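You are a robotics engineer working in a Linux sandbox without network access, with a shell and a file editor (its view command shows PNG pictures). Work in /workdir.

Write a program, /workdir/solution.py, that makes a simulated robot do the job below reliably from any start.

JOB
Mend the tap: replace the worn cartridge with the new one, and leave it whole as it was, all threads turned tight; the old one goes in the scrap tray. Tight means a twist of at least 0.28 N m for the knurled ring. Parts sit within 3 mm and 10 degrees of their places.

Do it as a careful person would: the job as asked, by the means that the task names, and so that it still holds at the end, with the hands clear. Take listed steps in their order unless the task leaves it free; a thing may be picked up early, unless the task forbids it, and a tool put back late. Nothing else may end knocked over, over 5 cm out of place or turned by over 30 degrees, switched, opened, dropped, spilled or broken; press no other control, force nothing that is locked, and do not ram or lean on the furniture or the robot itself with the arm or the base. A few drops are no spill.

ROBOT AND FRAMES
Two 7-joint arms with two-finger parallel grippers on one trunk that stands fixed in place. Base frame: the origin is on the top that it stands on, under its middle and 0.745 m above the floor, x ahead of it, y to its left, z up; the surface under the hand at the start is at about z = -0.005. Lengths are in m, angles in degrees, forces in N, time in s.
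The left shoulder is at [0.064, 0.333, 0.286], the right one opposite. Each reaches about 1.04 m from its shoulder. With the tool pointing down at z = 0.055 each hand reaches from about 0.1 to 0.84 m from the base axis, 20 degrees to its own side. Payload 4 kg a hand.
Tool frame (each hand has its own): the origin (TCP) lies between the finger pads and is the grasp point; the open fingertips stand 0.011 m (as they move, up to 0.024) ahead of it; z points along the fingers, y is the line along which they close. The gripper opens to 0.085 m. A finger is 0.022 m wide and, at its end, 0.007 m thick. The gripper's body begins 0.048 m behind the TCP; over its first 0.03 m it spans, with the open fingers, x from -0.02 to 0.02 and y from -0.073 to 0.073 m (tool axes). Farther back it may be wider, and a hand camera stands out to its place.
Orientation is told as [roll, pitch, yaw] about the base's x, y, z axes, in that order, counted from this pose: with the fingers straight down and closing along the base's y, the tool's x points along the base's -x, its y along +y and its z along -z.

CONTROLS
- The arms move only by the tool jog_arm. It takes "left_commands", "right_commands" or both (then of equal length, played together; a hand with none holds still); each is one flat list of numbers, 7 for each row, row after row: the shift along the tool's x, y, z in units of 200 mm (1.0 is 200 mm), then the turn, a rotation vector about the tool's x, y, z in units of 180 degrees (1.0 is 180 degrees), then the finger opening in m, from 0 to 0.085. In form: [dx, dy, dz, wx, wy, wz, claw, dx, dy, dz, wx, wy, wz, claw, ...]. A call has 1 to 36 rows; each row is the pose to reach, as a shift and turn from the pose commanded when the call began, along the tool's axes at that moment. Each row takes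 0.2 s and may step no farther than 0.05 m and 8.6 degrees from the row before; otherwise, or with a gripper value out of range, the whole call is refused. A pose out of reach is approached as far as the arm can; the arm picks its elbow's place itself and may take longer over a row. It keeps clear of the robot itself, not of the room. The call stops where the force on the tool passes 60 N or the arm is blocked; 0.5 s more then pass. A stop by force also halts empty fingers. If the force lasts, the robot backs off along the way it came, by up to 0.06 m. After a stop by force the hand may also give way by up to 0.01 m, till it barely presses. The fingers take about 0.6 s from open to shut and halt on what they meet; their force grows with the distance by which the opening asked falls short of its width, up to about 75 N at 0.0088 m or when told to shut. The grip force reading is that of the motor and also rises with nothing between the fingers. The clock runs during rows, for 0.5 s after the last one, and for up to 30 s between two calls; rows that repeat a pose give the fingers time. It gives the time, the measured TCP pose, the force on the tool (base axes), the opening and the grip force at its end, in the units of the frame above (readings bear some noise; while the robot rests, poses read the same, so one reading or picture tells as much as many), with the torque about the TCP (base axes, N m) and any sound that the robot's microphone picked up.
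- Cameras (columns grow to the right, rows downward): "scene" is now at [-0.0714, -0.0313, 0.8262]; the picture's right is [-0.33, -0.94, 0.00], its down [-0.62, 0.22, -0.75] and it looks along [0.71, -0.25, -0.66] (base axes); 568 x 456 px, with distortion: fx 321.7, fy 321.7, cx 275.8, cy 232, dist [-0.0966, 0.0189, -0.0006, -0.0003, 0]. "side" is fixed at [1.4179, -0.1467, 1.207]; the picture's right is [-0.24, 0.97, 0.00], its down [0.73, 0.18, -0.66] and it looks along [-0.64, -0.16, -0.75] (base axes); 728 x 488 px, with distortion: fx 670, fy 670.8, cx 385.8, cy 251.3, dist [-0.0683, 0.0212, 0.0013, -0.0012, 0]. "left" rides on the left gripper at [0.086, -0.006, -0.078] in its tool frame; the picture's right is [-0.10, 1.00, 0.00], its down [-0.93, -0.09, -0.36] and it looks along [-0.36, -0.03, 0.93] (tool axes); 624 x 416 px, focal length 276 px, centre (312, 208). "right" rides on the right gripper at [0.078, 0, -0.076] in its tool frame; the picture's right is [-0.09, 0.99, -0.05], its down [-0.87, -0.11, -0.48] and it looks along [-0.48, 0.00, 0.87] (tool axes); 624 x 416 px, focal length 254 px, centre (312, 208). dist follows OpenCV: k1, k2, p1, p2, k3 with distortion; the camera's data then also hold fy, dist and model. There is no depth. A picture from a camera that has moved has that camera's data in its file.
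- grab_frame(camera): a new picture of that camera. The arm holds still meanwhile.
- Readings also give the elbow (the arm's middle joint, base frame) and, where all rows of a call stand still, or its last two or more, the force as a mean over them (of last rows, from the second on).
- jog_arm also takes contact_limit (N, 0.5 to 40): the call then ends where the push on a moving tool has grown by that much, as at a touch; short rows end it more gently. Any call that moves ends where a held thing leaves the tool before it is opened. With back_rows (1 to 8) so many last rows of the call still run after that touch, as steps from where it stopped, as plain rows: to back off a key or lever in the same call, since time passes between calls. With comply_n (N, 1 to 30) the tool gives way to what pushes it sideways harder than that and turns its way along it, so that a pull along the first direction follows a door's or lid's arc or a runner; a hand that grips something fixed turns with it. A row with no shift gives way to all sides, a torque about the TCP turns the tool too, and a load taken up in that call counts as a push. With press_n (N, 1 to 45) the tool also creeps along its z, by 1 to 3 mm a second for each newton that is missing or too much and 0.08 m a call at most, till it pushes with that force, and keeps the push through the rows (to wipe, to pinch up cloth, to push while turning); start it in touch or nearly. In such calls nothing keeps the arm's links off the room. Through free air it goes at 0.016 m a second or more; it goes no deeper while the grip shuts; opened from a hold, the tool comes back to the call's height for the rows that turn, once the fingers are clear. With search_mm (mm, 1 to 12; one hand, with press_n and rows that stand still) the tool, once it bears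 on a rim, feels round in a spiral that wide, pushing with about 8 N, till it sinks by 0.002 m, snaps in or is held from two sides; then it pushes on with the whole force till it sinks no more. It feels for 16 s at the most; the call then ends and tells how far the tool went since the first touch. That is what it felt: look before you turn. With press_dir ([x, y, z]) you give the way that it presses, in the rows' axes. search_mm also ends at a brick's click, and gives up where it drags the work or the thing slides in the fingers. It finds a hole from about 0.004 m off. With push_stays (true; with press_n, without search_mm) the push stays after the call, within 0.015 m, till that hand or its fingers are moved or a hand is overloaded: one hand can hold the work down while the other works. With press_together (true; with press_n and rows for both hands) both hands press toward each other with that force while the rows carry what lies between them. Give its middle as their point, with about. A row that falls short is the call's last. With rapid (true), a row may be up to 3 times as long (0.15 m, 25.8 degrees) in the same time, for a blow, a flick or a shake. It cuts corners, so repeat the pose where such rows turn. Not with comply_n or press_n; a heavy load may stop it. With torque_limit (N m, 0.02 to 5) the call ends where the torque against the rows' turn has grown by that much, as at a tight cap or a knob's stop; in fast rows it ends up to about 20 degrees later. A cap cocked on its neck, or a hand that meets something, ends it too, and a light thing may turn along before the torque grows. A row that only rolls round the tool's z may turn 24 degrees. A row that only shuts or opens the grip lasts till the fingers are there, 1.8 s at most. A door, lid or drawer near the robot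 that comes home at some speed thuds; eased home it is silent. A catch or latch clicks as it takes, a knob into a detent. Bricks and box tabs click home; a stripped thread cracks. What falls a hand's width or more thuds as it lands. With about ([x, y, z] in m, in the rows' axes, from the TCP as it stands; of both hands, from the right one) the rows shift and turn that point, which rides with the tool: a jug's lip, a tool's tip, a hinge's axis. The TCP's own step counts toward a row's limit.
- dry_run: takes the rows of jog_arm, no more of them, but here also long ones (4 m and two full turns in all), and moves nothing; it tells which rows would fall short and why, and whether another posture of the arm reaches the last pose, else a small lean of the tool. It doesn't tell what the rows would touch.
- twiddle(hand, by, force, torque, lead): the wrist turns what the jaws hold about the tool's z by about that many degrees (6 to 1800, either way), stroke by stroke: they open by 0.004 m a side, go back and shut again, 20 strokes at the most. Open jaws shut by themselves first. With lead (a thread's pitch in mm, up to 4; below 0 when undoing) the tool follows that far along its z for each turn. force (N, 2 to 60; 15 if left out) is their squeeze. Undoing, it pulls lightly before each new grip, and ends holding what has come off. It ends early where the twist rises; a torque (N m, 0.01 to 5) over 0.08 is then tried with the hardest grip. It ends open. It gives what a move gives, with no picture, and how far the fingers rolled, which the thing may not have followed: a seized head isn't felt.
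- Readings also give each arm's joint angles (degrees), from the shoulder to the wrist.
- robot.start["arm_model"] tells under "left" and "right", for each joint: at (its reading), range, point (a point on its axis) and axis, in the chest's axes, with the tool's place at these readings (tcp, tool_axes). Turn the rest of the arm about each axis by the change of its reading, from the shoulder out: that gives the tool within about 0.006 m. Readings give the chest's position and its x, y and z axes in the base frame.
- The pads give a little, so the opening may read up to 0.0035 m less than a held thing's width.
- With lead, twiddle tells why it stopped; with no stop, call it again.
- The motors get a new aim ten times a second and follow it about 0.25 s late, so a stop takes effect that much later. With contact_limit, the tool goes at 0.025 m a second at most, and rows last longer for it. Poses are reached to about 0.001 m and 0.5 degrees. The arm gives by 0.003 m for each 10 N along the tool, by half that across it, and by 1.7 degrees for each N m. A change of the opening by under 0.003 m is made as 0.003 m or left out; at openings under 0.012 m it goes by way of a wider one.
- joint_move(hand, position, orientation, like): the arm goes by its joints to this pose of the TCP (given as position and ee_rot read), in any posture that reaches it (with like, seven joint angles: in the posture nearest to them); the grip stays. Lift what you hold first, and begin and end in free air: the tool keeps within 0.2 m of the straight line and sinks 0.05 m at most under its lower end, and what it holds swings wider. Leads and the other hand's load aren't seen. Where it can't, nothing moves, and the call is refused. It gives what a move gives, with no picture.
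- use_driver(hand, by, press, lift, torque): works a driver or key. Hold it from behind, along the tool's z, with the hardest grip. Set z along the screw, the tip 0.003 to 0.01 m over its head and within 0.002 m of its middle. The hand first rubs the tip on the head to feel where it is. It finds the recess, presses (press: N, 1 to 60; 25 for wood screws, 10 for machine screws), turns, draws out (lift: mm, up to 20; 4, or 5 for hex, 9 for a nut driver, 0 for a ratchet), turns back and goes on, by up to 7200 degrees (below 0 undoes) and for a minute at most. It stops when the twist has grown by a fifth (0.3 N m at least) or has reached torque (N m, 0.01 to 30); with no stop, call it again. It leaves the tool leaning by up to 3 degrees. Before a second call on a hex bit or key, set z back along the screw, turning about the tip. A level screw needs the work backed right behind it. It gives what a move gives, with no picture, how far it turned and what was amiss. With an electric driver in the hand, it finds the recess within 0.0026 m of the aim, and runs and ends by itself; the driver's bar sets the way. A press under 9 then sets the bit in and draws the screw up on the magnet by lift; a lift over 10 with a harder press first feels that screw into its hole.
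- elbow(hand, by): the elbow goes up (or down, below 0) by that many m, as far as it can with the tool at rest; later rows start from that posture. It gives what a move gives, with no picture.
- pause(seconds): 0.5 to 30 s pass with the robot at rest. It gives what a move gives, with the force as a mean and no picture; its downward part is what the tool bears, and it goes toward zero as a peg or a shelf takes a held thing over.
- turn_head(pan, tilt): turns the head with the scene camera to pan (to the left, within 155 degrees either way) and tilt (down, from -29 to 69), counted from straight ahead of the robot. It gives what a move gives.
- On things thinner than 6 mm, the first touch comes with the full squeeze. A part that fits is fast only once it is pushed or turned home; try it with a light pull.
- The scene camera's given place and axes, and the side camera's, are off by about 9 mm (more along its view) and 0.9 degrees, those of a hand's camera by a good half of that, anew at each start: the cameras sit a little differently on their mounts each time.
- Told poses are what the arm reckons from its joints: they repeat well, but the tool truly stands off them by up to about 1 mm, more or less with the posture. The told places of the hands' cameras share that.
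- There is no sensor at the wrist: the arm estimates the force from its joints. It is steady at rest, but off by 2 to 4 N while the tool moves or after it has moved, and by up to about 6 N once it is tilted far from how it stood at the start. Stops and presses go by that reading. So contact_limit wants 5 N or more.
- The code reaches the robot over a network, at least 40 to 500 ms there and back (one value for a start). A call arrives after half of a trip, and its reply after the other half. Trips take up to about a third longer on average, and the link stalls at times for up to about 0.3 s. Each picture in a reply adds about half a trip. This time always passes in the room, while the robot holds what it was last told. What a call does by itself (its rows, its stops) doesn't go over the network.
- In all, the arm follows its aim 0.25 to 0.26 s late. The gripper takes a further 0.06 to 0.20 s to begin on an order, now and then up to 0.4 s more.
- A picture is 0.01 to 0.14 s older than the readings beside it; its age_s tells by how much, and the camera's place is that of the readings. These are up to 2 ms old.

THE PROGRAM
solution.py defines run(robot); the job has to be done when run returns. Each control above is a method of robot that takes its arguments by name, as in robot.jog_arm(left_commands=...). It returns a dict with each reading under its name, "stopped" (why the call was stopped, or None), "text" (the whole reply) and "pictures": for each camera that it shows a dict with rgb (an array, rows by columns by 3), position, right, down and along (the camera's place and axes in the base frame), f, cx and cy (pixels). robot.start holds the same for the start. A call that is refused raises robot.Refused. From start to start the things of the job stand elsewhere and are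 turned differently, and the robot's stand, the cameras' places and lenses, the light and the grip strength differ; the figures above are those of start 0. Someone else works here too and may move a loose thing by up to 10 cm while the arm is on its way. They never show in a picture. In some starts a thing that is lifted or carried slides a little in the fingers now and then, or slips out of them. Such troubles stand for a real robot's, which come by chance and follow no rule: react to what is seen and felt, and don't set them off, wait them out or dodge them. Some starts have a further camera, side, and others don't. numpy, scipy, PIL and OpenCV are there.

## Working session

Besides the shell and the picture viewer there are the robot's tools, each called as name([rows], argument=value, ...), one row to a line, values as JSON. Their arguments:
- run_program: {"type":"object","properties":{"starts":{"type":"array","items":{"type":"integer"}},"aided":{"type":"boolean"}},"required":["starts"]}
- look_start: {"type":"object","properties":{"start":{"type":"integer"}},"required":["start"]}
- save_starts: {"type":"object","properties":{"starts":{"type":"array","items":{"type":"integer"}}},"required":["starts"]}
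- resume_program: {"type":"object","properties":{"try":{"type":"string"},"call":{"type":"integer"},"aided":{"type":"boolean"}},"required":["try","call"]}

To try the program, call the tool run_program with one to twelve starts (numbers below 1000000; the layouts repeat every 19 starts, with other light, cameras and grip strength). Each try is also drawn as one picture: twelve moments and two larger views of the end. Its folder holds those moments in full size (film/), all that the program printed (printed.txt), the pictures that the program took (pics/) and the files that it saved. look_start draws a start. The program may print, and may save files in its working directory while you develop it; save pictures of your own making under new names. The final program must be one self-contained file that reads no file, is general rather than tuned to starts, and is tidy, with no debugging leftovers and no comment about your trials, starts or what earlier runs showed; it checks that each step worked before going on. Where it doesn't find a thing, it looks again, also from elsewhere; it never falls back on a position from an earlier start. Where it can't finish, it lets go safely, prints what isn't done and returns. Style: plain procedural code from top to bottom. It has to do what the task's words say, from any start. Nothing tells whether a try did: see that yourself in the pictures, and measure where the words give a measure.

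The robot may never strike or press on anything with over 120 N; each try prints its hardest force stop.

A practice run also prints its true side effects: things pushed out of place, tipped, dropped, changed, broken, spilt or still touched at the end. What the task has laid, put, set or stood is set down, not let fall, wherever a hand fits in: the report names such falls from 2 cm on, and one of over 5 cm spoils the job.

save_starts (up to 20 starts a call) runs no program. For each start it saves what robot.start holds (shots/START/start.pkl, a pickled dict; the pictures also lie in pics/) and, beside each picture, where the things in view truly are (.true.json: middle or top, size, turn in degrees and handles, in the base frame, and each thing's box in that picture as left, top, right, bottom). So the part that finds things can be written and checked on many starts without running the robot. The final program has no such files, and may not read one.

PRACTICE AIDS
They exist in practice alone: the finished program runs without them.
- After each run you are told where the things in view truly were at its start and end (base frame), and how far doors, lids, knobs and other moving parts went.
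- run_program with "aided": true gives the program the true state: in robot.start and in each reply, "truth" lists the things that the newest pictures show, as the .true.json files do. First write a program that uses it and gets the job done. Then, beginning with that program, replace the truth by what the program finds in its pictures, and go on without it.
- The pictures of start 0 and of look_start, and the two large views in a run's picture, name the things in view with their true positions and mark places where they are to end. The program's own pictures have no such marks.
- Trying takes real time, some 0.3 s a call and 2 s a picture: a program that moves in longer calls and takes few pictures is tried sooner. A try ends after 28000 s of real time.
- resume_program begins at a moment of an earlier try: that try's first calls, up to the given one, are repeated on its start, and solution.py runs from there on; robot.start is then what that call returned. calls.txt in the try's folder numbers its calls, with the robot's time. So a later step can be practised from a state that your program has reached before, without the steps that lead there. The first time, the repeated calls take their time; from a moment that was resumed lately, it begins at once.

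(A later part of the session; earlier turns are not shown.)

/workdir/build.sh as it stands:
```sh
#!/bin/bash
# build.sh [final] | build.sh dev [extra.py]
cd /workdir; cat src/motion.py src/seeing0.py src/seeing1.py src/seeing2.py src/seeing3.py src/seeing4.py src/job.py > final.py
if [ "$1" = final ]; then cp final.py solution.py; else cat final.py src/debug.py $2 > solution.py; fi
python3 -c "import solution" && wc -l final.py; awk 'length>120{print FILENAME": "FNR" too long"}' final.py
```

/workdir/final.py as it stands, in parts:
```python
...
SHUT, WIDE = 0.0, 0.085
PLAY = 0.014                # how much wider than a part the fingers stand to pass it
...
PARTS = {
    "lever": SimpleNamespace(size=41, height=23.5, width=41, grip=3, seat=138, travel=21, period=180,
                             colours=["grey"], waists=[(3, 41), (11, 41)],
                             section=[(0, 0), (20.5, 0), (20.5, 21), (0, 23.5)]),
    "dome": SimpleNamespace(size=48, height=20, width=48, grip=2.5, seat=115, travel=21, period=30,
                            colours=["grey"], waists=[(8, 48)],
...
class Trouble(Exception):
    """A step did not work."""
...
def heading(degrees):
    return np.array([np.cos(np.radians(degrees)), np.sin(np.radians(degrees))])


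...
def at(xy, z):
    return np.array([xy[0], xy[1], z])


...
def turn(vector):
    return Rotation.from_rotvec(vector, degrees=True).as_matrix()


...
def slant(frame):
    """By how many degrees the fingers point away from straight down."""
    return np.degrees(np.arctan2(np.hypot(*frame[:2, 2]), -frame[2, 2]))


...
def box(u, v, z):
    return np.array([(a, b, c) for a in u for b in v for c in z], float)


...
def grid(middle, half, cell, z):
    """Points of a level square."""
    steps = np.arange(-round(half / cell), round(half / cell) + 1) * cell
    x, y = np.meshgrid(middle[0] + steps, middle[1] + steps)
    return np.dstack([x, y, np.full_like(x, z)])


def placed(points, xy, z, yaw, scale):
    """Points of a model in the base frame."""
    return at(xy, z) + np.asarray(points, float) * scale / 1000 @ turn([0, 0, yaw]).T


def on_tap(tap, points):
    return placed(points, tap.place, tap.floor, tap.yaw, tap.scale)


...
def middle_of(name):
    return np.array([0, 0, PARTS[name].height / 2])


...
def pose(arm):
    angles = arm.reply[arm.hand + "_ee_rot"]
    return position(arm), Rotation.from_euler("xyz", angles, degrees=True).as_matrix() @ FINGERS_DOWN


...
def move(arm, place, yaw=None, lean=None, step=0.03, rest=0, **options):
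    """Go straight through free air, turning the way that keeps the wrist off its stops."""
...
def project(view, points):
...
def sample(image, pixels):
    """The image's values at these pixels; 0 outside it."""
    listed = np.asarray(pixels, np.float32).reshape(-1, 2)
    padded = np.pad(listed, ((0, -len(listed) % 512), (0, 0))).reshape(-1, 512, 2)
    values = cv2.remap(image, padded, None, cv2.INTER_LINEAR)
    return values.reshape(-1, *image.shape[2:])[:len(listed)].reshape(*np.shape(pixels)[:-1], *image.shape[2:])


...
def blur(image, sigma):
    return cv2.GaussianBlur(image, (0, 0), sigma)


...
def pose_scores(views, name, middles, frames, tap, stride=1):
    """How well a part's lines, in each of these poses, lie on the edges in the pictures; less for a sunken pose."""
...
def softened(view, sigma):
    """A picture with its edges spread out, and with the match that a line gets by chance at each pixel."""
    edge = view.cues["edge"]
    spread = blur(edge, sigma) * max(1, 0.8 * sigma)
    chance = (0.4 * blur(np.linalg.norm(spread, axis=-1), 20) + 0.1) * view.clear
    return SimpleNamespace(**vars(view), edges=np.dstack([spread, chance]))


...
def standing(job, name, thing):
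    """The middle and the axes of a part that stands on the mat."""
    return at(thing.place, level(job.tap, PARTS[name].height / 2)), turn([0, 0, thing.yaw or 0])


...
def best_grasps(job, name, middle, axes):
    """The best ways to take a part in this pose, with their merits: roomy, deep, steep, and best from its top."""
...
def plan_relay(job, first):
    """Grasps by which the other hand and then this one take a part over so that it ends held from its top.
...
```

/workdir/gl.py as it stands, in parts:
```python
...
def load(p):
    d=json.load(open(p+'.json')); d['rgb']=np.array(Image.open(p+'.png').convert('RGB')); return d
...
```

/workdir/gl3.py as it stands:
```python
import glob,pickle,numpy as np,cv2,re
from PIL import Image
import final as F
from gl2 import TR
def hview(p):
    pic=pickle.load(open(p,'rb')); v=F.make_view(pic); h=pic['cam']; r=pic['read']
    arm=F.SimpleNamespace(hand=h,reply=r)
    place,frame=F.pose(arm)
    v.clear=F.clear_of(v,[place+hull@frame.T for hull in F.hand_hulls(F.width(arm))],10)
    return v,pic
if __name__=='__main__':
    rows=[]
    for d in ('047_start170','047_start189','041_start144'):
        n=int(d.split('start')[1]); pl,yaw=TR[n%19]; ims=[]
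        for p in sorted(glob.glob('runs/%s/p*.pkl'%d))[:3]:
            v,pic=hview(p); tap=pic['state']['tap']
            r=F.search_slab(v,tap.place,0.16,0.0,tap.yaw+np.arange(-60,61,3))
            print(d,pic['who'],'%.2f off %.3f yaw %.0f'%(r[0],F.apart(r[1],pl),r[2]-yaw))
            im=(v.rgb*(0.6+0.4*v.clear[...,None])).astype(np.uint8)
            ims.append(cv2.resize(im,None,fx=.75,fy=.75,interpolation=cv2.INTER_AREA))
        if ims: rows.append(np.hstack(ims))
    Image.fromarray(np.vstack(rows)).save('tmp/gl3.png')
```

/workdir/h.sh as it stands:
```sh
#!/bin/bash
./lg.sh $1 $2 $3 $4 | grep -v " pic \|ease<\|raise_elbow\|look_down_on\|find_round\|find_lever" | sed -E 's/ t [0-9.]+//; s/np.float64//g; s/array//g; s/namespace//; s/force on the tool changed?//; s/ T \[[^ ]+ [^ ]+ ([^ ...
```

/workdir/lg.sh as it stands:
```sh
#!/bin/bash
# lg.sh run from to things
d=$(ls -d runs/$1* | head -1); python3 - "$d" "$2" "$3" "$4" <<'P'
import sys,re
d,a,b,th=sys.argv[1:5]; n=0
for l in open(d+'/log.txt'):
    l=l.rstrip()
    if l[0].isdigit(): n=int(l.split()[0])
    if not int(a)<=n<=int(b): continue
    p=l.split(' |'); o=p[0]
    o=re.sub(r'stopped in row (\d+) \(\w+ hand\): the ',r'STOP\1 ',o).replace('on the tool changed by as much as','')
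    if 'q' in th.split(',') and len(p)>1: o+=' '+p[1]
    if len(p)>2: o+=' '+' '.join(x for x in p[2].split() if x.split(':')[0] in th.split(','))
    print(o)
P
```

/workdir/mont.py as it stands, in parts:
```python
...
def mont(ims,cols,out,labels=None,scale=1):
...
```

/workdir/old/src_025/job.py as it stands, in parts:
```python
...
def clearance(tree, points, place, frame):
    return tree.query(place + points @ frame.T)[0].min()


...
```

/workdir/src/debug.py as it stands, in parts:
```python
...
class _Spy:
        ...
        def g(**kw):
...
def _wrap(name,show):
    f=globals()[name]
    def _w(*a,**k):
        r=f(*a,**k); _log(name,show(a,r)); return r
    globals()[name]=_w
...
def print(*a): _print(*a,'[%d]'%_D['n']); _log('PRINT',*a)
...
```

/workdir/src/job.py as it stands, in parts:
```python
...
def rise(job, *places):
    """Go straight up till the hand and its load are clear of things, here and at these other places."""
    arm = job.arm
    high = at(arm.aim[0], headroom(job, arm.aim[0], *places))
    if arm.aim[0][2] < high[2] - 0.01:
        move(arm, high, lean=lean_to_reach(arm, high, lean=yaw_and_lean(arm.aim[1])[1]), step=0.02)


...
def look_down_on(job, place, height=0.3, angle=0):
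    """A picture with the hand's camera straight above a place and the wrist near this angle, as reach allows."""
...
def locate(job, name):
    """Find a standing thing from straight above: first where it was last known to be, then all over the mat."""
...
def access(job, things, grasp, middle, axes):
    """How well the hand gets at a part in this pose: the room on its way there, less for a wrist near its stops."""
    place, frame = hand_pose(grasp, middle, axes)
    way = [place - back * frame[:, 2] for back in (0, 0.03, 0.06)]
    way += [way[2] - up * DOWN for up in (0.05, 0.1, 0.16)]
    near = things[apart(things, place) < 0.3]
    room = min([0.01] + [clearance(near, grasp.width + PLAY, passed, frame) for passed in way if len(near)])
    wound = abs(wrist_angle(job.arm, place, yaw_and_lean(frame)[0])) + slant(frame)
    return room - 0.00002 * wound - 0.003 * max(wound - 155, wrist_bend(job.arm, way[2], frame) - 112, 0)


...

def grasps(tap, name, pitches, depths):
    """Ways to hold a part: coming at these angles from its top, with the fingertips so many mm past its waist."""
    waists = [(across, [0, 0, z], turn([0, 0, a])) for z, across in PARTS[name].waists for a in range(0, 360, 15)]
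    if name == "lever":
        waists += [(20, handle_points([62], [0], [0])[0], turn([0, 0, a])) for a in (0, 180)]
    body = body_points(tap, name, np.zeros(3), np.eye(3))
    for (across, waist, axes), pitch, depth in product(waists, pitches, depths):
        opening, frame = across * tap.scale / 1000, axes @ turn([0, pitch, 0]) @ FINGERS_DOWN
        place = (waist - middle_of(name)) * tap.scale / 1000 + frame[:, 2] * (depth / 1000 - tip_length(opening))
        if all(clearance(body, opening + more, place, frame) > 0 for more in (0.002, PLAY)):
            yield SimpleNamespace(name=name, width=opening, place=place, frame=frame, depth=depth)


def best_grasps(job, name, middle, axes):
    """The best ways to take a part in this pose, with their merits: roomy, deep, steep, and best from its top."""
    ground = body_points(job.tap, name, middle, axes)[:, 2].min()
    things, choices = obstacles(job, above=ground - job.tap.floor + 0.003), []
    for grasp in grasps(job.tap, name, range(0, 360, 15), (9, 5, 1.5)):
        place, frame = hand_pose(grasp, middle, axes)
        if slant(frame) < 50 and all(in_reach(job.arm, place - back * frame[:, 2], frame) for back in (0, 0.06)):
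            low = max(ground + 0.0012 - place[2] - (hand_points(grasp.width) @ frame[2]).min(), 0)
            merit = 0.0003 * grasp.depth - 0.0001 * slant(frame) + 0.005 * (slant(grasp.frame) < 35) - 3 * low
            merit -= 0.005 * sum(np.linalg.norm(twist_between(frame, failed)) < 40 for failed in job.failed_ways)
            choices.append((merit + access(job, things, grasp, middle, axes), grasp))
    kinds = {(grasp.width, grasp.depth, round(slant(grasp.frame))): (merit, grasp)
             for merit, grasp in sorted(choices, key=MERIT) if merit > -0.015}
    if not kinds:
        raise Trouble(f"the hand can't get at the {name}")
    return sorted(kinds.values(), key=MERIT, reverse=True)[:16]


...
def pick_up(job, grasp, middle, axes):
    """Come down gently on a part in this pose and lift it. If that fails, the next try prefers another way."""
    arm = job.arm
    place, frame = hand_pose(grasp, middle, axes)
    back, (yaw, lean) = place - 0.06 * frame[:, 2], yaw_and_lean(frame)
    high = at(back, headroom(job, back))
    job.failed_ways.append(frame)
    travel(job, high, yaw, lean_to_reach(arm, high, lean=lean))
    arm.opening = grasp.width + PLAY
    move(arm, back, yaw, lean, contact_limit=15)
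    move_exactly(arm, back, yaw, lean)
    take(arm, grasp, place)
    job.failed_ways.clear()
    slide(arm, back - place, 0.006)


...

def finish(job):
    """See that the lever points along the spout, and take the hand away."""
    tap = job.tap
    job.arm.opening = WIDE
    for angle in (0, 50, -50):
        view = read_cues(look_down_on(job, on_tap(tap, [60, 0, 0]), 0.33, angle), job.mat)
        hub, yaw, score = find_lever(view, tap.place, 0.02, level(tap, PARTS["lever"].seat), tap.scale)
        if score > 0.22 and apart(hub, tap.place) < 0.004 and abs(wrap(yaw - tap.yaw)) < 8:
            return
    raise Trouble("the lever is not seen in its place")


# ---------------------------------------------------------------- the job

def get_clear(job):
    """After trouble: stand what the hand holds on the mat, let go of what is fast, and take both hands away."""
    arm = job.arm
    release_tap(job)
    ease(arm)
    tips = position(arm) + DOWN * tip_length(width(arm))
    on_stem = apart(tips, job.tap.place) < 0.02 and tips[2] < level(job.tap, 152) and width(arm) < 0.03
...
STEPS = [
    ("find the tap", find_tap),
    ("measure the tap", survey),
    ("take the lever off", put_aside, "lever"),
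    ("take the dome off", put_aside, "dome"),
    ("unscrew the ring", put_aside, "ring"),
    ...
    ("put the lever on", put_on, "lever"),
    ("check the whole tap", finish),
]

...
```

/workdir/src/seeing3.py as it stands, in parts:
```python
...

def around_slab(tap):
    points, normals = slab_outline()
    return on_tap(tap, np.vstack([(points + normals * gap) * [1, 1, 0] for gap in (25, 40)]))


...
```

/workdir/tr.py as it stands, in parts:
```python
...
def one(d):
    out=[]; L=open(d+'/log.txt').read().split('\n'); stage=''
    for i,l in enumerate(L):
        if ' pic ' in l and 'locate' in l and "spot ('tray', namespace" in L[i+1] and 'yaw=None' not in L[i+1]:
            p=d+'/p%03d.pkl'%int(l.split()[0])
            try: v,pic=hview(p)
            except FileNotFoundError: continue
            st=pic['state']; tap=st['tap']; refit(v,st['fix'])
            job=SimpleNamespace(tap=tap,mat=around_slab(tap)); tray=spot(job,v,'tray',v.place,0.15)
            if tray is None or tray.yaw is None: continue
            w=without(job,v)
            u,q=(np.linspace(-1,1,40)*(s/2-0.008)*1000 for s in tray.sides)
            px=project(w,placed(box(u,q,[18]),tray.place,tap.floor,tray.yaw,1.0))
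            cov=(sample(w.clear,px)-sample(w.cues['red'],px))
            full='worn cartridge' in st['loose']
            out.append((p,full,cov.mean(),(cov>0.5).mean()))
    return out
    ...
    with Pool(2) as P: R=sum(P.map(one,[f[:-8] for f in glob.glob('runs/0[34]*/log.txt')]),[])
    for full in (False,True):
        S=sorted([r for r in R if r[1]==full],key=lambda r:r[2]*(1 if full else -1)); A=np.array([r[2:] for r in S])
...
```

```bash
cd /workdir && python3 - <<'P'
s=open('tr.py').read()
s=s.replace("out.append((p,full,cov.mean(),(cov>0.5).mean()))","""px2=project(w,placed(box(np.linspace(-64,64,129),np.linspace(-64,64,129),[18]),tray.place,tap.floor,tray.yaw,1.0))
            middle,axes=standing(job,'worn cartridge',SimpleNamespace(place=tray.place,yaw=0)); middle[2]+=0.004
            middles=grid(middle,0.03,0.002,middle[2]).reshape(-1,3)
            sc=pose_scores([softened(w,1.3)],'worn cartridge',middles,np.tile(axes,(len(middles),1,1)),tap).max()
            out.append((p,full,cov.mean(),sample(w.cues['brass'],px).mean(),sc,sample(w.rgb,px2).reshape(129,129,3),sample(blur(w.rgb,0.7),px)))""")
i=s.index("    for full in (False,True)")
s=s[:i]+"""    pickle.dump(R,open('tmp/tr.pkl','wb'))
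    from mont import mont
    ims=[]
    for full in (False,True):
        S=[r for r in R if r[1]==full]; A=np.array([r[2:5] for r in S])
        print(full,len(A)); print(np.percentile(A,[0,2,10,50,90,98,100],axis=0).T.round(3))
        for k in (2,3,4):
            seen=set(); row=[]
            for r in sorted(S,key=lambda r:r[k]*(1 if full else -1)):
                n=r[0].split('/')[1][4:]
                if n not in seen: seen.add(n); row.append(np.uint8(r[5])[...,::-1])
            ims+=row[:8]
    mont(ims,8,'tmp/m.png')
"""
open('tr.py','w').write(s)
P
timeout 550 python3 tr.py
```

```text
False 276
[[ 0.     0.     0.001  0.011  0.221  0.364  0.39 ]
 [ 0.     0.     0.     0.     0.595  0.848  0.856]
 [-0.146 -0.138 -0.125 -0.094 -0.057 -0.024  0.002]]
True 152
[[0.103 0.11  0.115 0.138 0.267 0.416 0.441]
 [0.    0.001 0.008 0.069 0.681 0.875 0.877]
 [0.002 0.022 0.075 0.126 0.158 0.181 0.217]]
```

View /workdir/tmp/m.png

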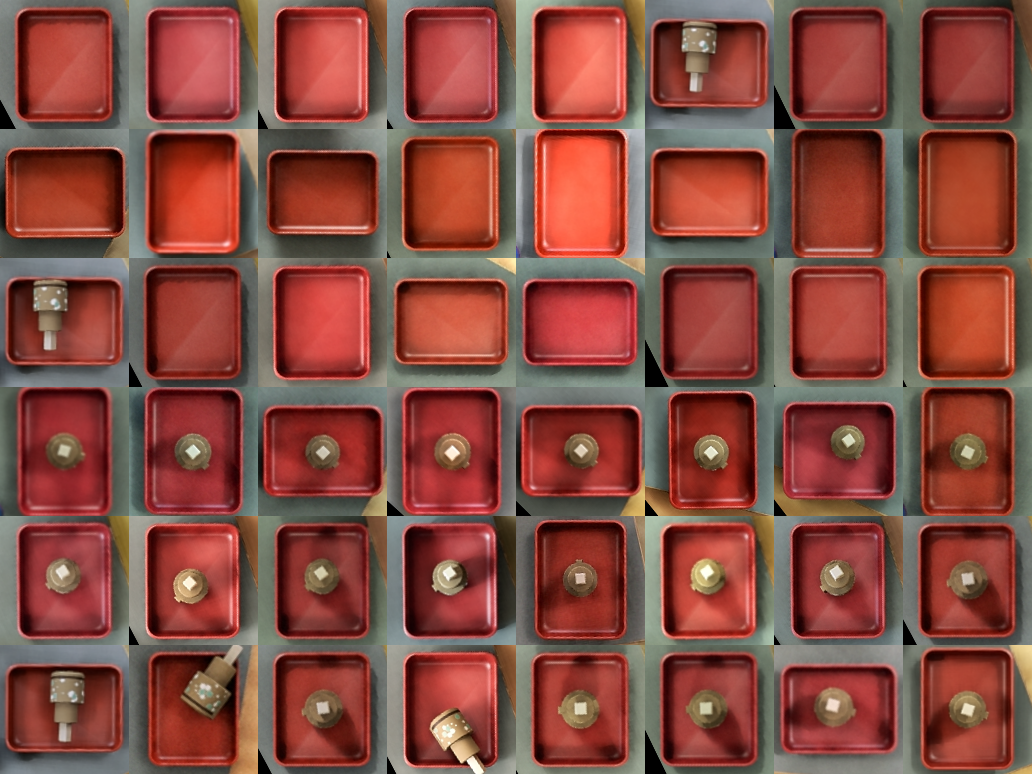

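```bash
cd /workdir && python3 - <<'P'
import pickle,numpy as np
R=pickle.load(open('tmp/tr.pkl','rb'))
for k in (1.4,1.5,1.6,1.7,1.8):
    f=lambda r:(r[6][:,0]<k*r[6][:,1]).mean()
    print(k,'empty',np.round(sorted([f(r) for r in R if not r[1]])[-6:],3),'full',np.round(sorted([f(r) for r in R if r[1]])[:5],3))
P
sed -n '/^def jog(/,/^def grip(/p' src/motion.py
```

```text
1.4 empty [0.196 0.197 0.198 0.198 0.199 0.201] full [0.058 0.067 0.067 0.071 0.087]
1.5 empty [0.201 0.203 0.203 0.205 0.205 0.211] full [0.089 0.09  0.092 0.097 0.099]
1.6 empty [0.207 0.209 0.209 0.211 0.212 0.212] full [0.098 0.099 0.1   0.104 0.104]
1.7 empty [0.21  0.215 0.215 0.216 0.216 0.22 ] full [0.103 0.103 0.104 0.108 0.111]
1.8 empty [0.216 0.218 0.219 0.221 0.224 0.226] full [0.106 0.106 0.109 0.109 0.116]
def jog(arm, poses, **options):
    """Play rows through these poses and tell why they were stopped. arm.aim follows the pose last commanded."""
    place, frame = arm.aim
    numbers = []
    for p, r in poses:
        numbers += [*(frame.T @ (p - place) / 0.2), *(twist_between(frame, r) / 180), arm.opening]
    options[arm.hand + "_commands"] = [float(n) for n in numbers]
    reply = ask(arm, "jog_arm", **options)
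    if "out of reach" in reply["text"] or "now the measured one" in reply["text"]:
        arm.aim = pose(arm)
    elif reply["stopped"]:
        line = [between(a, b, s) for a, b in zip([arm.aim] + poses, poses) for s in np.linspace(0, 1, 20)]
        arm.aim = min(line, key=lambda passed: np.hypot(*miss(arm, passed)))
    else:
        arm.aim = poses[-1]
    check_hold(arm)
    return reply["stopped"]


def stand(arm, rows=1, **options):
    return jog(arm, [arm.aim] * rows, **options)


def grip(arm, opening):
```

```bash
cd /workdir && python3 - <<'P'
import pickle,numpy as np
R=pickle.load(open('tmp/tr.pkl','rb'))
for k in (1.4,1.5,1.6,1.7,1.8):
    f=lambda r:(r[6][:,0]<k*r[6][:,1]).mean()
    best={}
    for r in R:
        if not r[1]: n=r[0].split('/')[1]; best[n]=max(best.get(n,0),round(float(f(r)),3))
    print(k,sorted(best.items(),key=lambda x:-x[1])[:5])
P
for d in $(python3 -c "
import pickle
R=pickle.load(open('/workdir/tmp/tr.pkl','rb'))
print(' '.join({r[0].split('/')[1] for r in R if not r[1] and (r[6][:,0]<1.5*r[6][:,1]).mean()>0.05}))"); do echo $d; cat runs/$d/printed.txt | cut -c1-150; done
```

```text
1.4 [('032_start90', 0.201), ('034_start90', 0.199), ('035_start90', 0.198), ('031_start31', 0.022), ('031_start96', 0.022)]
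1.5 [('032_start90', 0.211), ('035_start90', 0.205), ('034_start90', 0.205), ('041_start140', 0.04), ('031_start31', 0.034)]
1.6 [('032_start90', 0.212), ('035_start90', 0.212), ('034_start90', 0.211), ('031_start31', 0.044), ('039_start133', 0.043)]
1.7 [('032_start90', 0.22), ('034_start90', 0.216), ('035_start90', 0.215), ('036_start102', 0.06), ('031_start31', 0.046)]
1.8 [('032_start90', 0.226), ('034_start90', 0.221), ('035_start90', 0.218), ('036_start102', 0.123), ('043_start166', 0.064)]
034_start90
CRASH 
  File "solution.py", line 1344, in find_fallen
    for rank, place in enumerate(likely_places(views, job.first_views, job.tap, job.mat)):
                                 ~~~~~~~~~~~~~^^^^^^^^^^^^^^^^^^^^^^^^^^^^^^^^^^^^^^^^^^
  File "solution.py", line 1882, in _w
    r=f(*a,**k); _log(name,show(a,r)); return r
  File "solution.py", line 894, in likely_places
    for signs in [now - 1.2 * bustle(earlier, points)] * 3 + [now * ramp(astray, 0.06, 0.02)] * 3:
                              ~~~~~~^^^^^^^^^^^^^^^^^
  File "solution.py", line 885, in bustle
    return blur(votes[..., 0] / np.maximum(votes[..., 1], 1), 1)
                ~~~~~^^^^^^^^
TypeError: 'int' object is not subscriptable
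 [130]
035_start90
032_start90
Trying to put the worn cartridge in the tray: the worn cartridge slipped out of the fingers. [142]
CRASH 
  File "solution.py", line 1344, in find_fallen
    for rank, place in enumerate(likely_places(views, job.first_views, job.tap, job.mat)):
                                 ~~~~~~~~~~~~~^^^^^^^^^^^^^^^^^^^^^^^^^^^^^^^^^^^^^^^^^^
  File "solution.py", line 1879, in _w
    r=f(*a,**k); _log(name,show(a,r)); return r
  File "solution.py", line 894, in likely_places
    for signs in [now - 1.2 * bustle(earlier, points)] * 3 + [now * ramp(astray, 0.06, 0.02)] * 3:
                              ~~~~~~^^^^^^^^^^^^^^^^^
  File "solution.py", line 885, in bustle
    return blur(votes[..., 0] / np.maximum(votes[..., 1], 1), 1)
                ~~~~~^^^^^^^^
TypeError: 'int' object is not subscriptable
 [176]
```

```bash
cd /workdir && python3 - <<'P'
def sub(p,*pairs):
    s=open(p).read()
    for a,b in pairs:
        assert s.count(a)==1,(p,a,s.count(a)); s=s.replace(a,b)
    open(p,'w').write(s)
sub('src/seeing3.py',
('''def around_slab(tap):
''','''def tray_cover(view, tray, floor):
    """The share of the tray's inside that is covered by something that isn't red."""
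    u, v = (np.linspace(-1, 1, 40) * (side / 2 - 0.008) * 1000 for side in tray.sides)
    pixels = project(view, placed(box(u, v, [18]), tray.place, floor, tray.yaw, 1.0))
    red, green, _ = sample(blur(view.rgb, 0.7), pixels).T
    return np.mean((red < 1.6 * green) * sample(view.clear, pixels))


def around_slab(tap):
'''))
sub('src/job.py',
('''    room = min([0.01] + [clearance(near, grasp.width + PLAY, passed, frame) for passed in way if len(near)])
''','''    stages = [(grasp.width, place)] + [(grasp.width + PLAY, passed) for passed in way]
    room = min([0.01] + [clearance(near, opening, passed, frame) for opening, passed in stages if len(near)])
'''),
('''the room on its way there, less for a wrist near its stops."""''','''its room to come and to shut, less for a strained wrist."""'''),
('def grasps(tap, name, pitches, depths):','def grasps(tap, name, pitches, depths, endwise=False):'),
('''turn([0, 0, a])) for a in (0, 180)]
''','''turn([0, 0, a])) for a in (0, 180)]
    if endwise:
        waists += [(PARTS[name].height, middle_of(name), turn([a, 0, 0])) for a in (-90, 90)]
'''),
('range(0, 360, 15), (9, 5, 1.5)):','range(0, 360, 15), (9, 5, 1.5), "cartridge" in name):'),
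('''            merit -= 0.005 * sum(''','''            merit -= 0.003 * (grasp.width > 0.06)       # endwise is for a cartridge that lies along a wall
            merit -= 0.005 * sum('''),
('''    arm.opening = grasp.width + PLAY
    move(arm, back''','''    arm.opening = min(grasp.width + PLAY, WIDE)
    move(arm, back'''),
('''def finish(job):
    """See that the lever points along the spout, and take the hand away."""''','''def check_tap(job):
    """Take the hand away, and see that the lever points along the spout."""'''),
('''    raise Trouble("the lever is not seen in its place")
''','''    raise Trouble("the lever is not seen in its place")


def check_tray(job):
    """See that the worn cartridge is still in the tray."""
    tray = locate(job, "tray")
    for angle in (0, 50, -50):
        if tray_cover(look_down_on(job, tray.place, angle=angle), tray, job.tap.floor) > 0.07:
            return
    raise Trouble("the tray is empty")
'''),
('''    ("check the whole tap", finish),
''','''    ("leave the tap whole", check_tap),
    ("leave the worn cartridge in the tray", check_tray),
'''))
P
cat > tmp/two.py <<'P'

STEPS[2:]=[("stop",lambda job:rise(job))]
P
./build.sh dev tmp/two.py
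```

```text
1966 final.py
```

run_program(starts=[233], aided=true)

```text
start 233: the program ran to its end; ended at 79 s after 37 calls; force stops 0; side effects: none; picture: runs/057_start233/film.png
truly, at the start (base frame, m): new cartridge middle [0.603, 0.009, 0.032], turned 114.0 degrees; chrome dome middle [0.506, -0.113, 0.121], turned 78.0 degrees; tap lever middle [0.537, -0.12, 0.147], turned 78.0 degrees; scrap tray top [0.515, 0.108, 0.0], turned -75.0 degrees; tap leaflet middle [0.232, 0.046, 0.127], turned 68.0 degrees; mixer tap middle [0.54, -0.121, 0.054], turned 78.0 degrees; scrap tray middle [0.515, 0.108, 0.007], turned -75.0 degrees; tap repair board middle [0.547, -0.139, -0.007], turned 76.0 degrees
truly, at the end (base frame, m): new cartridge middle [0.603, 0.009, 0.032], turned 114.0 degrees; chrome dome middle [0.506, -0.113, 0.121], turned 78.0 degrees; tap lever middle [0.537, -0.12, 0.147], turned 78.0 degrees; scrap tray top [0.515, 0.108, 0.0], turned -75.0 degrees; mixer tap middle [0.54, -0.121, 0.054], turned 78.0 degrees; tap repair board middle [0.547, -0.139, -0.007], turned 76.0 degrees; tap leaflet middle [0.232, 0.046, 0.127], turned 68.0 degrees
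The tap is mended, and the worn cartridge is in the tray. [37]
```

```bash
cd /workdir && grep grab_frame runs/055_start233/calls.txt | sed -n 18,26p | tr '\n' ';'; python3 - <<'P'
import pickle,numpy as np,lzma,base64
from types import SimpleNamespace as N
st=pickle.load(open('runs/057_start233/state2.pkl','rb'))
L=st['loose']; L.pop('new cartridge')
for n,p,y in (('ring',(0.595,-0.372),20),('dome',(0.495,-0.382),83),('lever',(0.475,-0.284),-13),('worn cartridge',(0.515,0.108),0)): L[n]=N(place=np.array(p),yaw=y)
st['opening']=0.04; st['n']=300; st['tap'].place=st['tap'].place+[0.001,0]
for v in st['first_views']: v.rgb=None; v.cues={'edge':np.float32(np.round(v.cues['edge']*8)/8)}
z=base64.b85encode(lzma.compress(pickle.dumps(st))); open('/workdir/tmp/res.py','w').write('\nimport lzma,base64\n_RESUME=(%d,lzma.decompress(base64.b85decode(%r)),%d)\n'%(6,z,12))
P
./build.sh dev tmp/res.py
```

```text
238 430.6 s grab_frame;248 443.8 s grab_frame;250 445.5 s grab_frame;253 449.0 s grab_frame;270 476.3 s grab_frame;280 496.2 s grab_frame;282 498.1 s grab_frame;284 500.0 s grab_frame;286 504.1 s grab_frame;1966 final.py
```

resume_program(try="055_start233", call=269, aided=true)

```text
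start 233: the program ran to its end; ended at 476 s after 0 calls; force stops 0; side effects: none; picture: runs/058_start233/film.png
truly, at the start (base frame, m): new cartridge middle [0.603, 0.009, 0.032], turned 114.0 degrees; chrome dome middle [0.506, -0.113, 0.121], turned 78.0 degrees; tap lever middle [0.537, -0.12, 0.147], turned 78.0 degrees; scrap tray top [0.515, 0.108, 0.0], turned -75.0 degrees; tap leaflet middle [0.232, 0.046, 0.127], turned 68.0 degrees; mixer tap middle [0.54, -0.121, 0.054], turned 78.0 degrees; scrap tray middle [0.515, 0.108, 0.007], turned -75.0 degrees; tap repair board middle [0.547, -0.139, -0.007], turned 76.0 degrees
truly, at the end (base frame, m): new cartridge middle [0.547, 0.04, 0.013], turned -80.0 degrees; knurled ring middle [0.595, -0.372, 0.005], turned 110.0 degrees; chrome dome middle [0.495, -0.382, 0.007], turned 173.0 degrees; tap lever middle [0.504, -0.291, 0.011], turned 77.0 degrees; worn cartridge middle [0.514, 0.11, 0.036], turned -137.0 degrees; scrap tray top [0.516, 0.108, 0.0], turned -75.0 degrees; mixer tap middle [0.54, -0.121, 0.054], turned 78.0 degrees; tap repair board middle [0.548, -0.139, -0.007], turned 76.0 degrees; scrap tray middle [0.516, 0.108, 0.007], turned -75.0 degrees; tap leaflet middle [0.232, 0.046, 0.127], turned 68.0 degrees
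CRASH Traceback (most recent call last):
  File "solution.py", line 2030, in run
    job.arm=make_arm(robot,st['hand']); job.helper=make_arm(robot,'left' if st['hand']=='right' else 'right'); job.arm.opening=st['opening']
            ~~~~~~~~^^^^^^^^^^^^^^^^^^
  File "solution.py", line 225, in make_arm
    camera, (place, frame) = robot.start["pictures"][hand], pose(arm)
                             ~~~~~~~~~~~~~~~~~~~~~~~^^^^^^
KeyError: 'right'
 [300]
```

```bash
cd /workdir && python3 - <<'P'
import pickle,glob,numpy as np,final as F
pic=pickle.load(open(sorted(glob.glob('runs/057_start233/p*.pkl'))[0],'rb'))
pl,fr=F.pose(F.SimpleNamespace(hand='right',reply=pic['read']))
eye,gaze=(pic['position']-pl)@fr,pic['along']@fr
open('tmp/res.py','a').write('''
_mk=make_arm
def make_arm(robot,hand):
    pl,fr=pose(SimpleNamespace(hand=hand,reply=robot.start))
    robot.start=dict(robot.start,pictures={hand:dict(position=pl+fr@%r,along=fr@%r)})
    return _mk(robot,hand)
_wrap('tray_cover',lambda a,r:r)
_wrap('best_grasps',lambda a,r:[(round(m,4),round(g.width,3),g.depth,round(slant(g.frame))) for m,g in r[:8]])
'''%(eye.tolist(),gaze.tolist()))
P
./build.sh dev tmp/res.py
```

```text
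1966 final.py
```

resume_program(try="055_start233", call=269, aided=true)

```text
start 233: the program ran to its end; ended at 1303 s after 470 calls; force stops 0; side effects: none; picture: runs/059_start233/film.png
truly, at the start (base frame, m): new cartridge middle [0.603, 0.009, 0.032], turned 114.0 degrees; chrome dome middle [0.506, -0.113, 0.121], turned 78.0 degrees; tap lever middle [0.537, -0.12, 0.147], turned 78.0 degrees; scrap tray top [0.515, 0.108, 0.0], turned -75.0 degrees; tap leaflet middle [0.232, 0.046, 0.127], turned 68.0 degrees; mixer tap middle [0.54, -0.121, 0.054], turned 78.0 degrees; scrap tray middle [0.515, 0.108, 0.007], turned -75.0 degrees; tap repair board middle [0.547, -0.139, -0.007], turned 76.0 degrees
truly, at the end (base frame, m): new cartridge middle [0.508, -0.114, 0.11], turned 79.0 degrees; knurled ring middle [0.506, -0.114, 0.114], turned -97.0 degrees; chrome dome middle [0.506, -0.114, 0.121], turned 79.0 degrees; tap lever middle [0.538, -0.12, 0.147], turned 79.0 degrees; worn cartridge middle [0.514, 0.11, 0.036], turned -137.0 degrees; scrap tray top [0.516, 0.109, 0.0], turned -75.0 degrees; scrap tray middle [0.516, 0.109, 0.007], turned -75.0 degrees; tap leaflet middle [0.232, 0.046, 0.127], turned 68.0 degrees; mixer tap middle [0.54, -0.121, 0.054], turned 79.0 degrees; tap repair board middle [0.548, -0.139, -0.007], turned 76.0 degrees
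Trying to put the new cartridge in: the fingers missed the new cartridge. [344]
Trying to put the lever on: the lever slipped. [633]
```

```bash
cd /workdir; grep "^## \(best_grasps\|examine\|pick_up\|tray_cover\|STAGE\|END\)" runs/059_start233/log.txt | sed 's/np.float64//g; s/array//g' | cut -c1-330; ./h.sh 059 336 346 new,scra 200
```

```text
## STAGE put the new cartridge in 300 
## examine ('new cartridge', (0.25), ([0.5464, 0.0383, 0.0133]), ([-0.9862, -0.1653,  0.    ]), ([ 0.1653, -0.9862,  0.    ]))
## best_grasps [((-0.0002), (0.035), 9, 90), ((-0.001), (0.035), 5, 90), ((-0.0016), (0.071), 9, 90), ((-0.0018), (0.035), 1.5, 90), ((-0.0018), (0.035), 9, 75), ((-0.0023), (0.024), 9, 90), ((-0.0025), (0.071), 5, 90), ((-0.0025), (0.035), 5, 75)]
## examine ('new cartridge', (0.25), ([0.5464, 0.0382, 0.0137]), ([-0.9862, -0.1657,  0.    ]), ([ 0.1657, -0.9862, -0.    ]))
## best_grasps [((-0.0011), (0.071), 9, 90), ((-0.002), (0.071), 5, 90), ((-0.0027), (0.035), 9, 90), ((-0.0028), (0.071), 1.5, 90), ((-0.0039), (0.035), 5, 90), ((-0.0049), (0.035), 1.5, 90), ((-0.0054), (0.024), 9, 90), ((-0.0055), (0.035), 9, 45)]
## pick_up w0.071 d9 phi90
## STAGE screw the ring tight 481 
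## STAGE put the dome on 577 
## STAGE put the lever on 618 snap
## examine ('lever', (0.29), ([ 0.3813, -0.3022,  0.009 ]), ([-0.0327, -0.0409, -0.9986]), ([-0.6234, -0.7801,  0.0523]))
## best_grasps [((0.0123), (0.041), 9, 180), ((0.0111), (0.041), 5, 180), ((0.0106), (0.041), 9, 165), ((0.0101), (0.041), 1.5, 180), ((0.0094), (0.041), 5, 165), ((0.009), (0.02), 1.5, 180), ((0.0088), (0.041), 9, 150), ((0.0084), (0.041), 1.5, 165)]
## pick_up w0.041 d9 phi180
## STAGE leave the tap whole 763 thud snap
## STAGE leave the worn cartridge in the tray 766 
## tray_cover 0.1375
## END  real 1023
## examine ('new cartridge', (0.25), ([0.5464, 0.0383, 0.0133]), ([-0.9862, -0.1653,  0.    ]), ([ 0.1653, -0.9862,  0.    ]))
## best_grasps [((-0.0002), (0.035), 9, 90), ((-0.001), (0.035), 5, 90), ((-0.0016), (0.071), 9, 90), ((-0.0018), (0.035), 1.5, 90), ((-0.0018), (0.035), 9, 75), ((-0.0023), (0.024), 9, 90), ((-0.0025
337 move<travel<pick_up [538.5 36.8 221.4] [0.0 0.1 -170.4] F [2.6 0.5 1.2] T-0.14 w 85.1   new:547,40,13/-80/90 scra:516,108,7/-75/0
338 move<pick_up<stand_up [538.7 36.7 87.9] [0.0 0.1 -170.4] F [2.8 0.7 -0.8] T-0.18 w 38.4   new:547,40,13/-80/90 scra:516,108,7/-75/0
339 move<move_exactly<pick_up [538.7 36.7 88.4] [0.0 0.1 -170.4] F [2.6 0.8 -0.7] T-0.17 w 38.4   new:547,40,13/-80/90 scra:516,108,7/-75/0
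340 slide<creep<take [539.3 37.5 39.7] [-0.2 0.3 -170.3] F [1.4 1.7 0.5] T-0.16 w 38.4 STOP23   new:547,40,13/-80/90 scra:516,109,7/-75/0
341 slide<creep<take [539.1 37.7 39.5] [0.0 0.0 -170.3] F [1.6 0.2 4.3] T-0.06 w 38.4   new:547,40,13/-80/90 scra:516,109,7/-75/0
342 slide<take<pick_up [539.2 37.2 39.7] [0.1 -0.1 -170.3] F [1.5 1.7 2.5] T-0.04 w 38.4   new:547,40,13/-80/90 scra:516,109,7/-75/0
343 grip<take<pick_up [539.3 37.3 39.7] [0.1 -0.1 -170.3] F [1.9 1.9 2.5] T-0.04 w 38.4   new:547,40,13/-80/90 scra:516,109,7/-75/0
344 slide<take<pick_up [539.0 37.1 99.0] [0.2 -0.1 -170.3] F [1.1 1.6 -0.5] T-0.18 w 38.4   new:547,40,13/-80/90 scra:516,109,7/-75/0
## PRINT Trying to put the new cartridge in: the fingers missed the new cartridge.
346 grip<get_clear [538.9 37.1 98.5] [0.2 -0.2 -170.3] F [1.2 1.7 -0.6] T-0.19 w 50.3   new:547,40,13/-80/90 scra:516,109,7/-75/0
```

```bash
cd /workdir && python3 - <<'P'
p='src/job.py'; s=open(p).read()
a='''    stages = [(grasp.width, place)] + [(grasp.width + PLAY, passed) for passed in way]
    room = min([0.01] + [clearance(near, opening, passed, frame) for opening, passed in stages if len(near)])
'''
assert a in s
open(p,'w').write(s.replace(a,'''    room = min([0.01] + [clearance(near, grasp.width + PLAY, passed, frame) for passed in way if len(near)])
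    if len(near):       # what the fingers would pinch along with the part is worse than what they may graze
        room = min(room, 3 * clearance(near, grasp.width, place, frame))
'''))
P
./build.sh final; cat > pg.py <<'P'
import pickle,glob,time,importlib.util,numpy as np
import final as F
sp=importlib.util.spec_from_file_location('o','old/solution_054.py'); O=importlib.util.module_from_spec(sp); sp.loader.exec_module(O)
N=F.SimpleNamespace
st=pickle.load(open('runs/059_start233/state7.pkl','rb')); robot=N(start=pickle.load(open('shots/5/start.pkl','rb')))
job=N(**st); job.arm=F.make_arm(robot,'right'); job.helper=F.make_arm(robot,'left'); job.failed_ways=[]
def lying(p,way):
    z=np.r_[F.heading(way),0]; x=np.r_[F.heading(way+90),0]
    return F.at(p,job.tap.floor+0.0171),np.array([x,np.cross(z,x),z]).T
t=job.tap; tr=job.loose['tray']
cases={'233':lying([0.5464,0.0383],189.5),'free':lying(F.on_tap(t,[170,0,0]),40),'free2':lying(F.on_tap(t,[150,-160,0]),-100),
 'slab side':lying(F.on_tap(t,[70,99.4+17.6,0]),t.yaw),'slab front':lying(F.on_tap(t,[109.5+17.6,-70,0]),t.yaw+90)}
for k in (0,1):
  for sg in (1,-1):
    p=tr.place+sg*F.heading(tr.yaw+90*k)*(tr.sides[k]/2+0.017); cases['tray %d %d'%(k,sg)]=lying(p,tr.yaw+90*k+90)
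for nm,(m,a) in cases.items():
    out=[]
    for M in (O,F):
        t0=time.time()
        try:
            plans=[(merit,g,*M.plan_relay(job,g)) for merit,g in M.best_grasps(job,'new cartridge',m,a)]
            b=max(plans,key=lambda p:p[0]+min(p[2],0.006)); out.append('w%.3f d%s phi%.0f merit %.4f relay %.4f %.0fs'%(b[1].width,b[1].depth,F.slant(b[1].frame),b[0],b[2],time.time()-t0))
        except M.Trouble as e: out.append(str(e))
    print(nm,'| old',out[0],'| new',out[1],flush=True)
P
timeout 570 python3 pg.py
```

```text
1967 final.py
233 | old w0.024 d9 phi90 merit 0.0037 relay 0.0097 20s | new w0.071 d9 phi90 merit -0.0012 relay 0.0049 12s
free | old w0.024 d1.5 phi75 merit 0.0005 relay 0.0100 16s | new w0.024 d1.5 phi75 merit 0.0005 relay 0.0100 13s
free2 | old w0.024 d9 phi90 merit 0.0111 relay 0.0097 16s | new w0.024 d9 phi90 merit 0.0111 relay 0.0097 16s
slab side | old w0.024 d5 phi105 merit -0.0042 relay 0.0087 16s | new w0.071 d9 phi90 merit 0.0041 relay 0.0051 13s
slab front | old w0.024 d9 phi90 merit -0.0044 relay 0.0097 13s | new w0.024 d1.5 phi90 merit -0.0108 relay 0.0100 13s
tray 0 1 | old w0.024 d9 phi90 merit 0.0027 relay 0.0097 13s | new w0.071 d9 phi90 merit 0.0046 relay 0.0049 10s
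tray 0 -1 | old w0.035 d5 phi75 merit 0.0047 relay 0.0049 9s | new w0.071 d9 phi90 merit 0.0045 relay 0.0049 13s
tray 1 1 | old w0.035 d9 phi75 merit 0.0076 relay 0.0047 13s | new w0.071 d9 phi90 merit 0.0040 relay 0.0049 11s
tray 1 -1 | old w0.035 d9 phi75 merit 0.0078 relay 0.0047 13s | new w0.071 d9 phi90 merit 0.0038 relay 0.0049 10s
```

```bash
cd /workdir && ./build.sh final && cp solution.py old/solution_060.py && grep -n -i "truth\|pickle\|open(\|debug\|_D\[" solution.py; diff old/solution_054.py solution.py
```

```text
1967 final.py
791a792,799
> def tray_cover(view, tray, floor):
>     """The share of the tray's inside that is covered by something that isn't red."""
>     u, v = (np.linspace(-1, 1, 40) * (side / 2 - 0.008) * 1000 for side in tray.sides)
>     pixels = project(view, placed(box(u, v, [18]), tray.place, floor, tray.yaw, 1.0))
>     red, green, _ = sample(blur(view.rgb, 0.7), pixels).T
>     return np.mean((red < 1.6 * green) * sample(view.clear, pixels))
> 
> 
1252c1260
<     """How well the hand gets at a part in this pose: the room on its way there, less for a wrist near its stops."""
---
>     """How well the hand gets at a part in this pose: its room to come and to shut, less for a strained wrist."""
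1257a1266,1267
>     if len(near):       # what the fingers would pinch along with the part is worse than what they may graze
>         room = min(room, 3 * clearance(near, grasp.width, place, frame))
1407c1417
< def grasps(tap, name, pitches, depths):
---
> def grasps(tap, name, pitches, depths, endwise=False):
1411a1422,1423
>     if endwise:
>         waists += [(PARTS[name].height, middle_of(name), turn([a, 0, 0])) for a in (-90, 90)]
1424c1436
<     for grasp in grasps(job.tap, name, range(0, 360, 15), (9, 5, 1.5)):
---
>     for grasp in grasps(job.tap, name, range(0, 360, 15), (9, 5, 1.5), "cartridge" in name):
1428a1441
>             merit -= 0.003 * (grasp.width > 0.06)       # endwise is for a cartridge that lies along a wall
1458c1471
<     arm.opening = grasp.width + PLAY
---
>     arm.opening = min(grasp.width + PLAY, WIDE)
1863,1864c1876,1877
< def finish(job):
<     """See that the lever points along the spout, and take the hand away."""
---
> def check_tap(job):
>     """Take the hand away, and see that the lever points along the spout."""
1874a1888,1896
> def check_tray(job):
>     """See that the worn cartridge is still in the tray."""
>     tray = locate(job, "tray")
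>     for angle in (0, 50, -50):
>         if tray_cover(look_down_on(job, tray.place, angle=angle), tray, job.tap.floor) > 0.07:
>             return
>     raise Trouble("the tray is empty")
> 
> 
1913c1935,1936
<     ("check the whole tap", finish),
---
>     ("leave the tap whole", check_tap),
>     ("leave the worn cartridge in the tray", check_tray),
```

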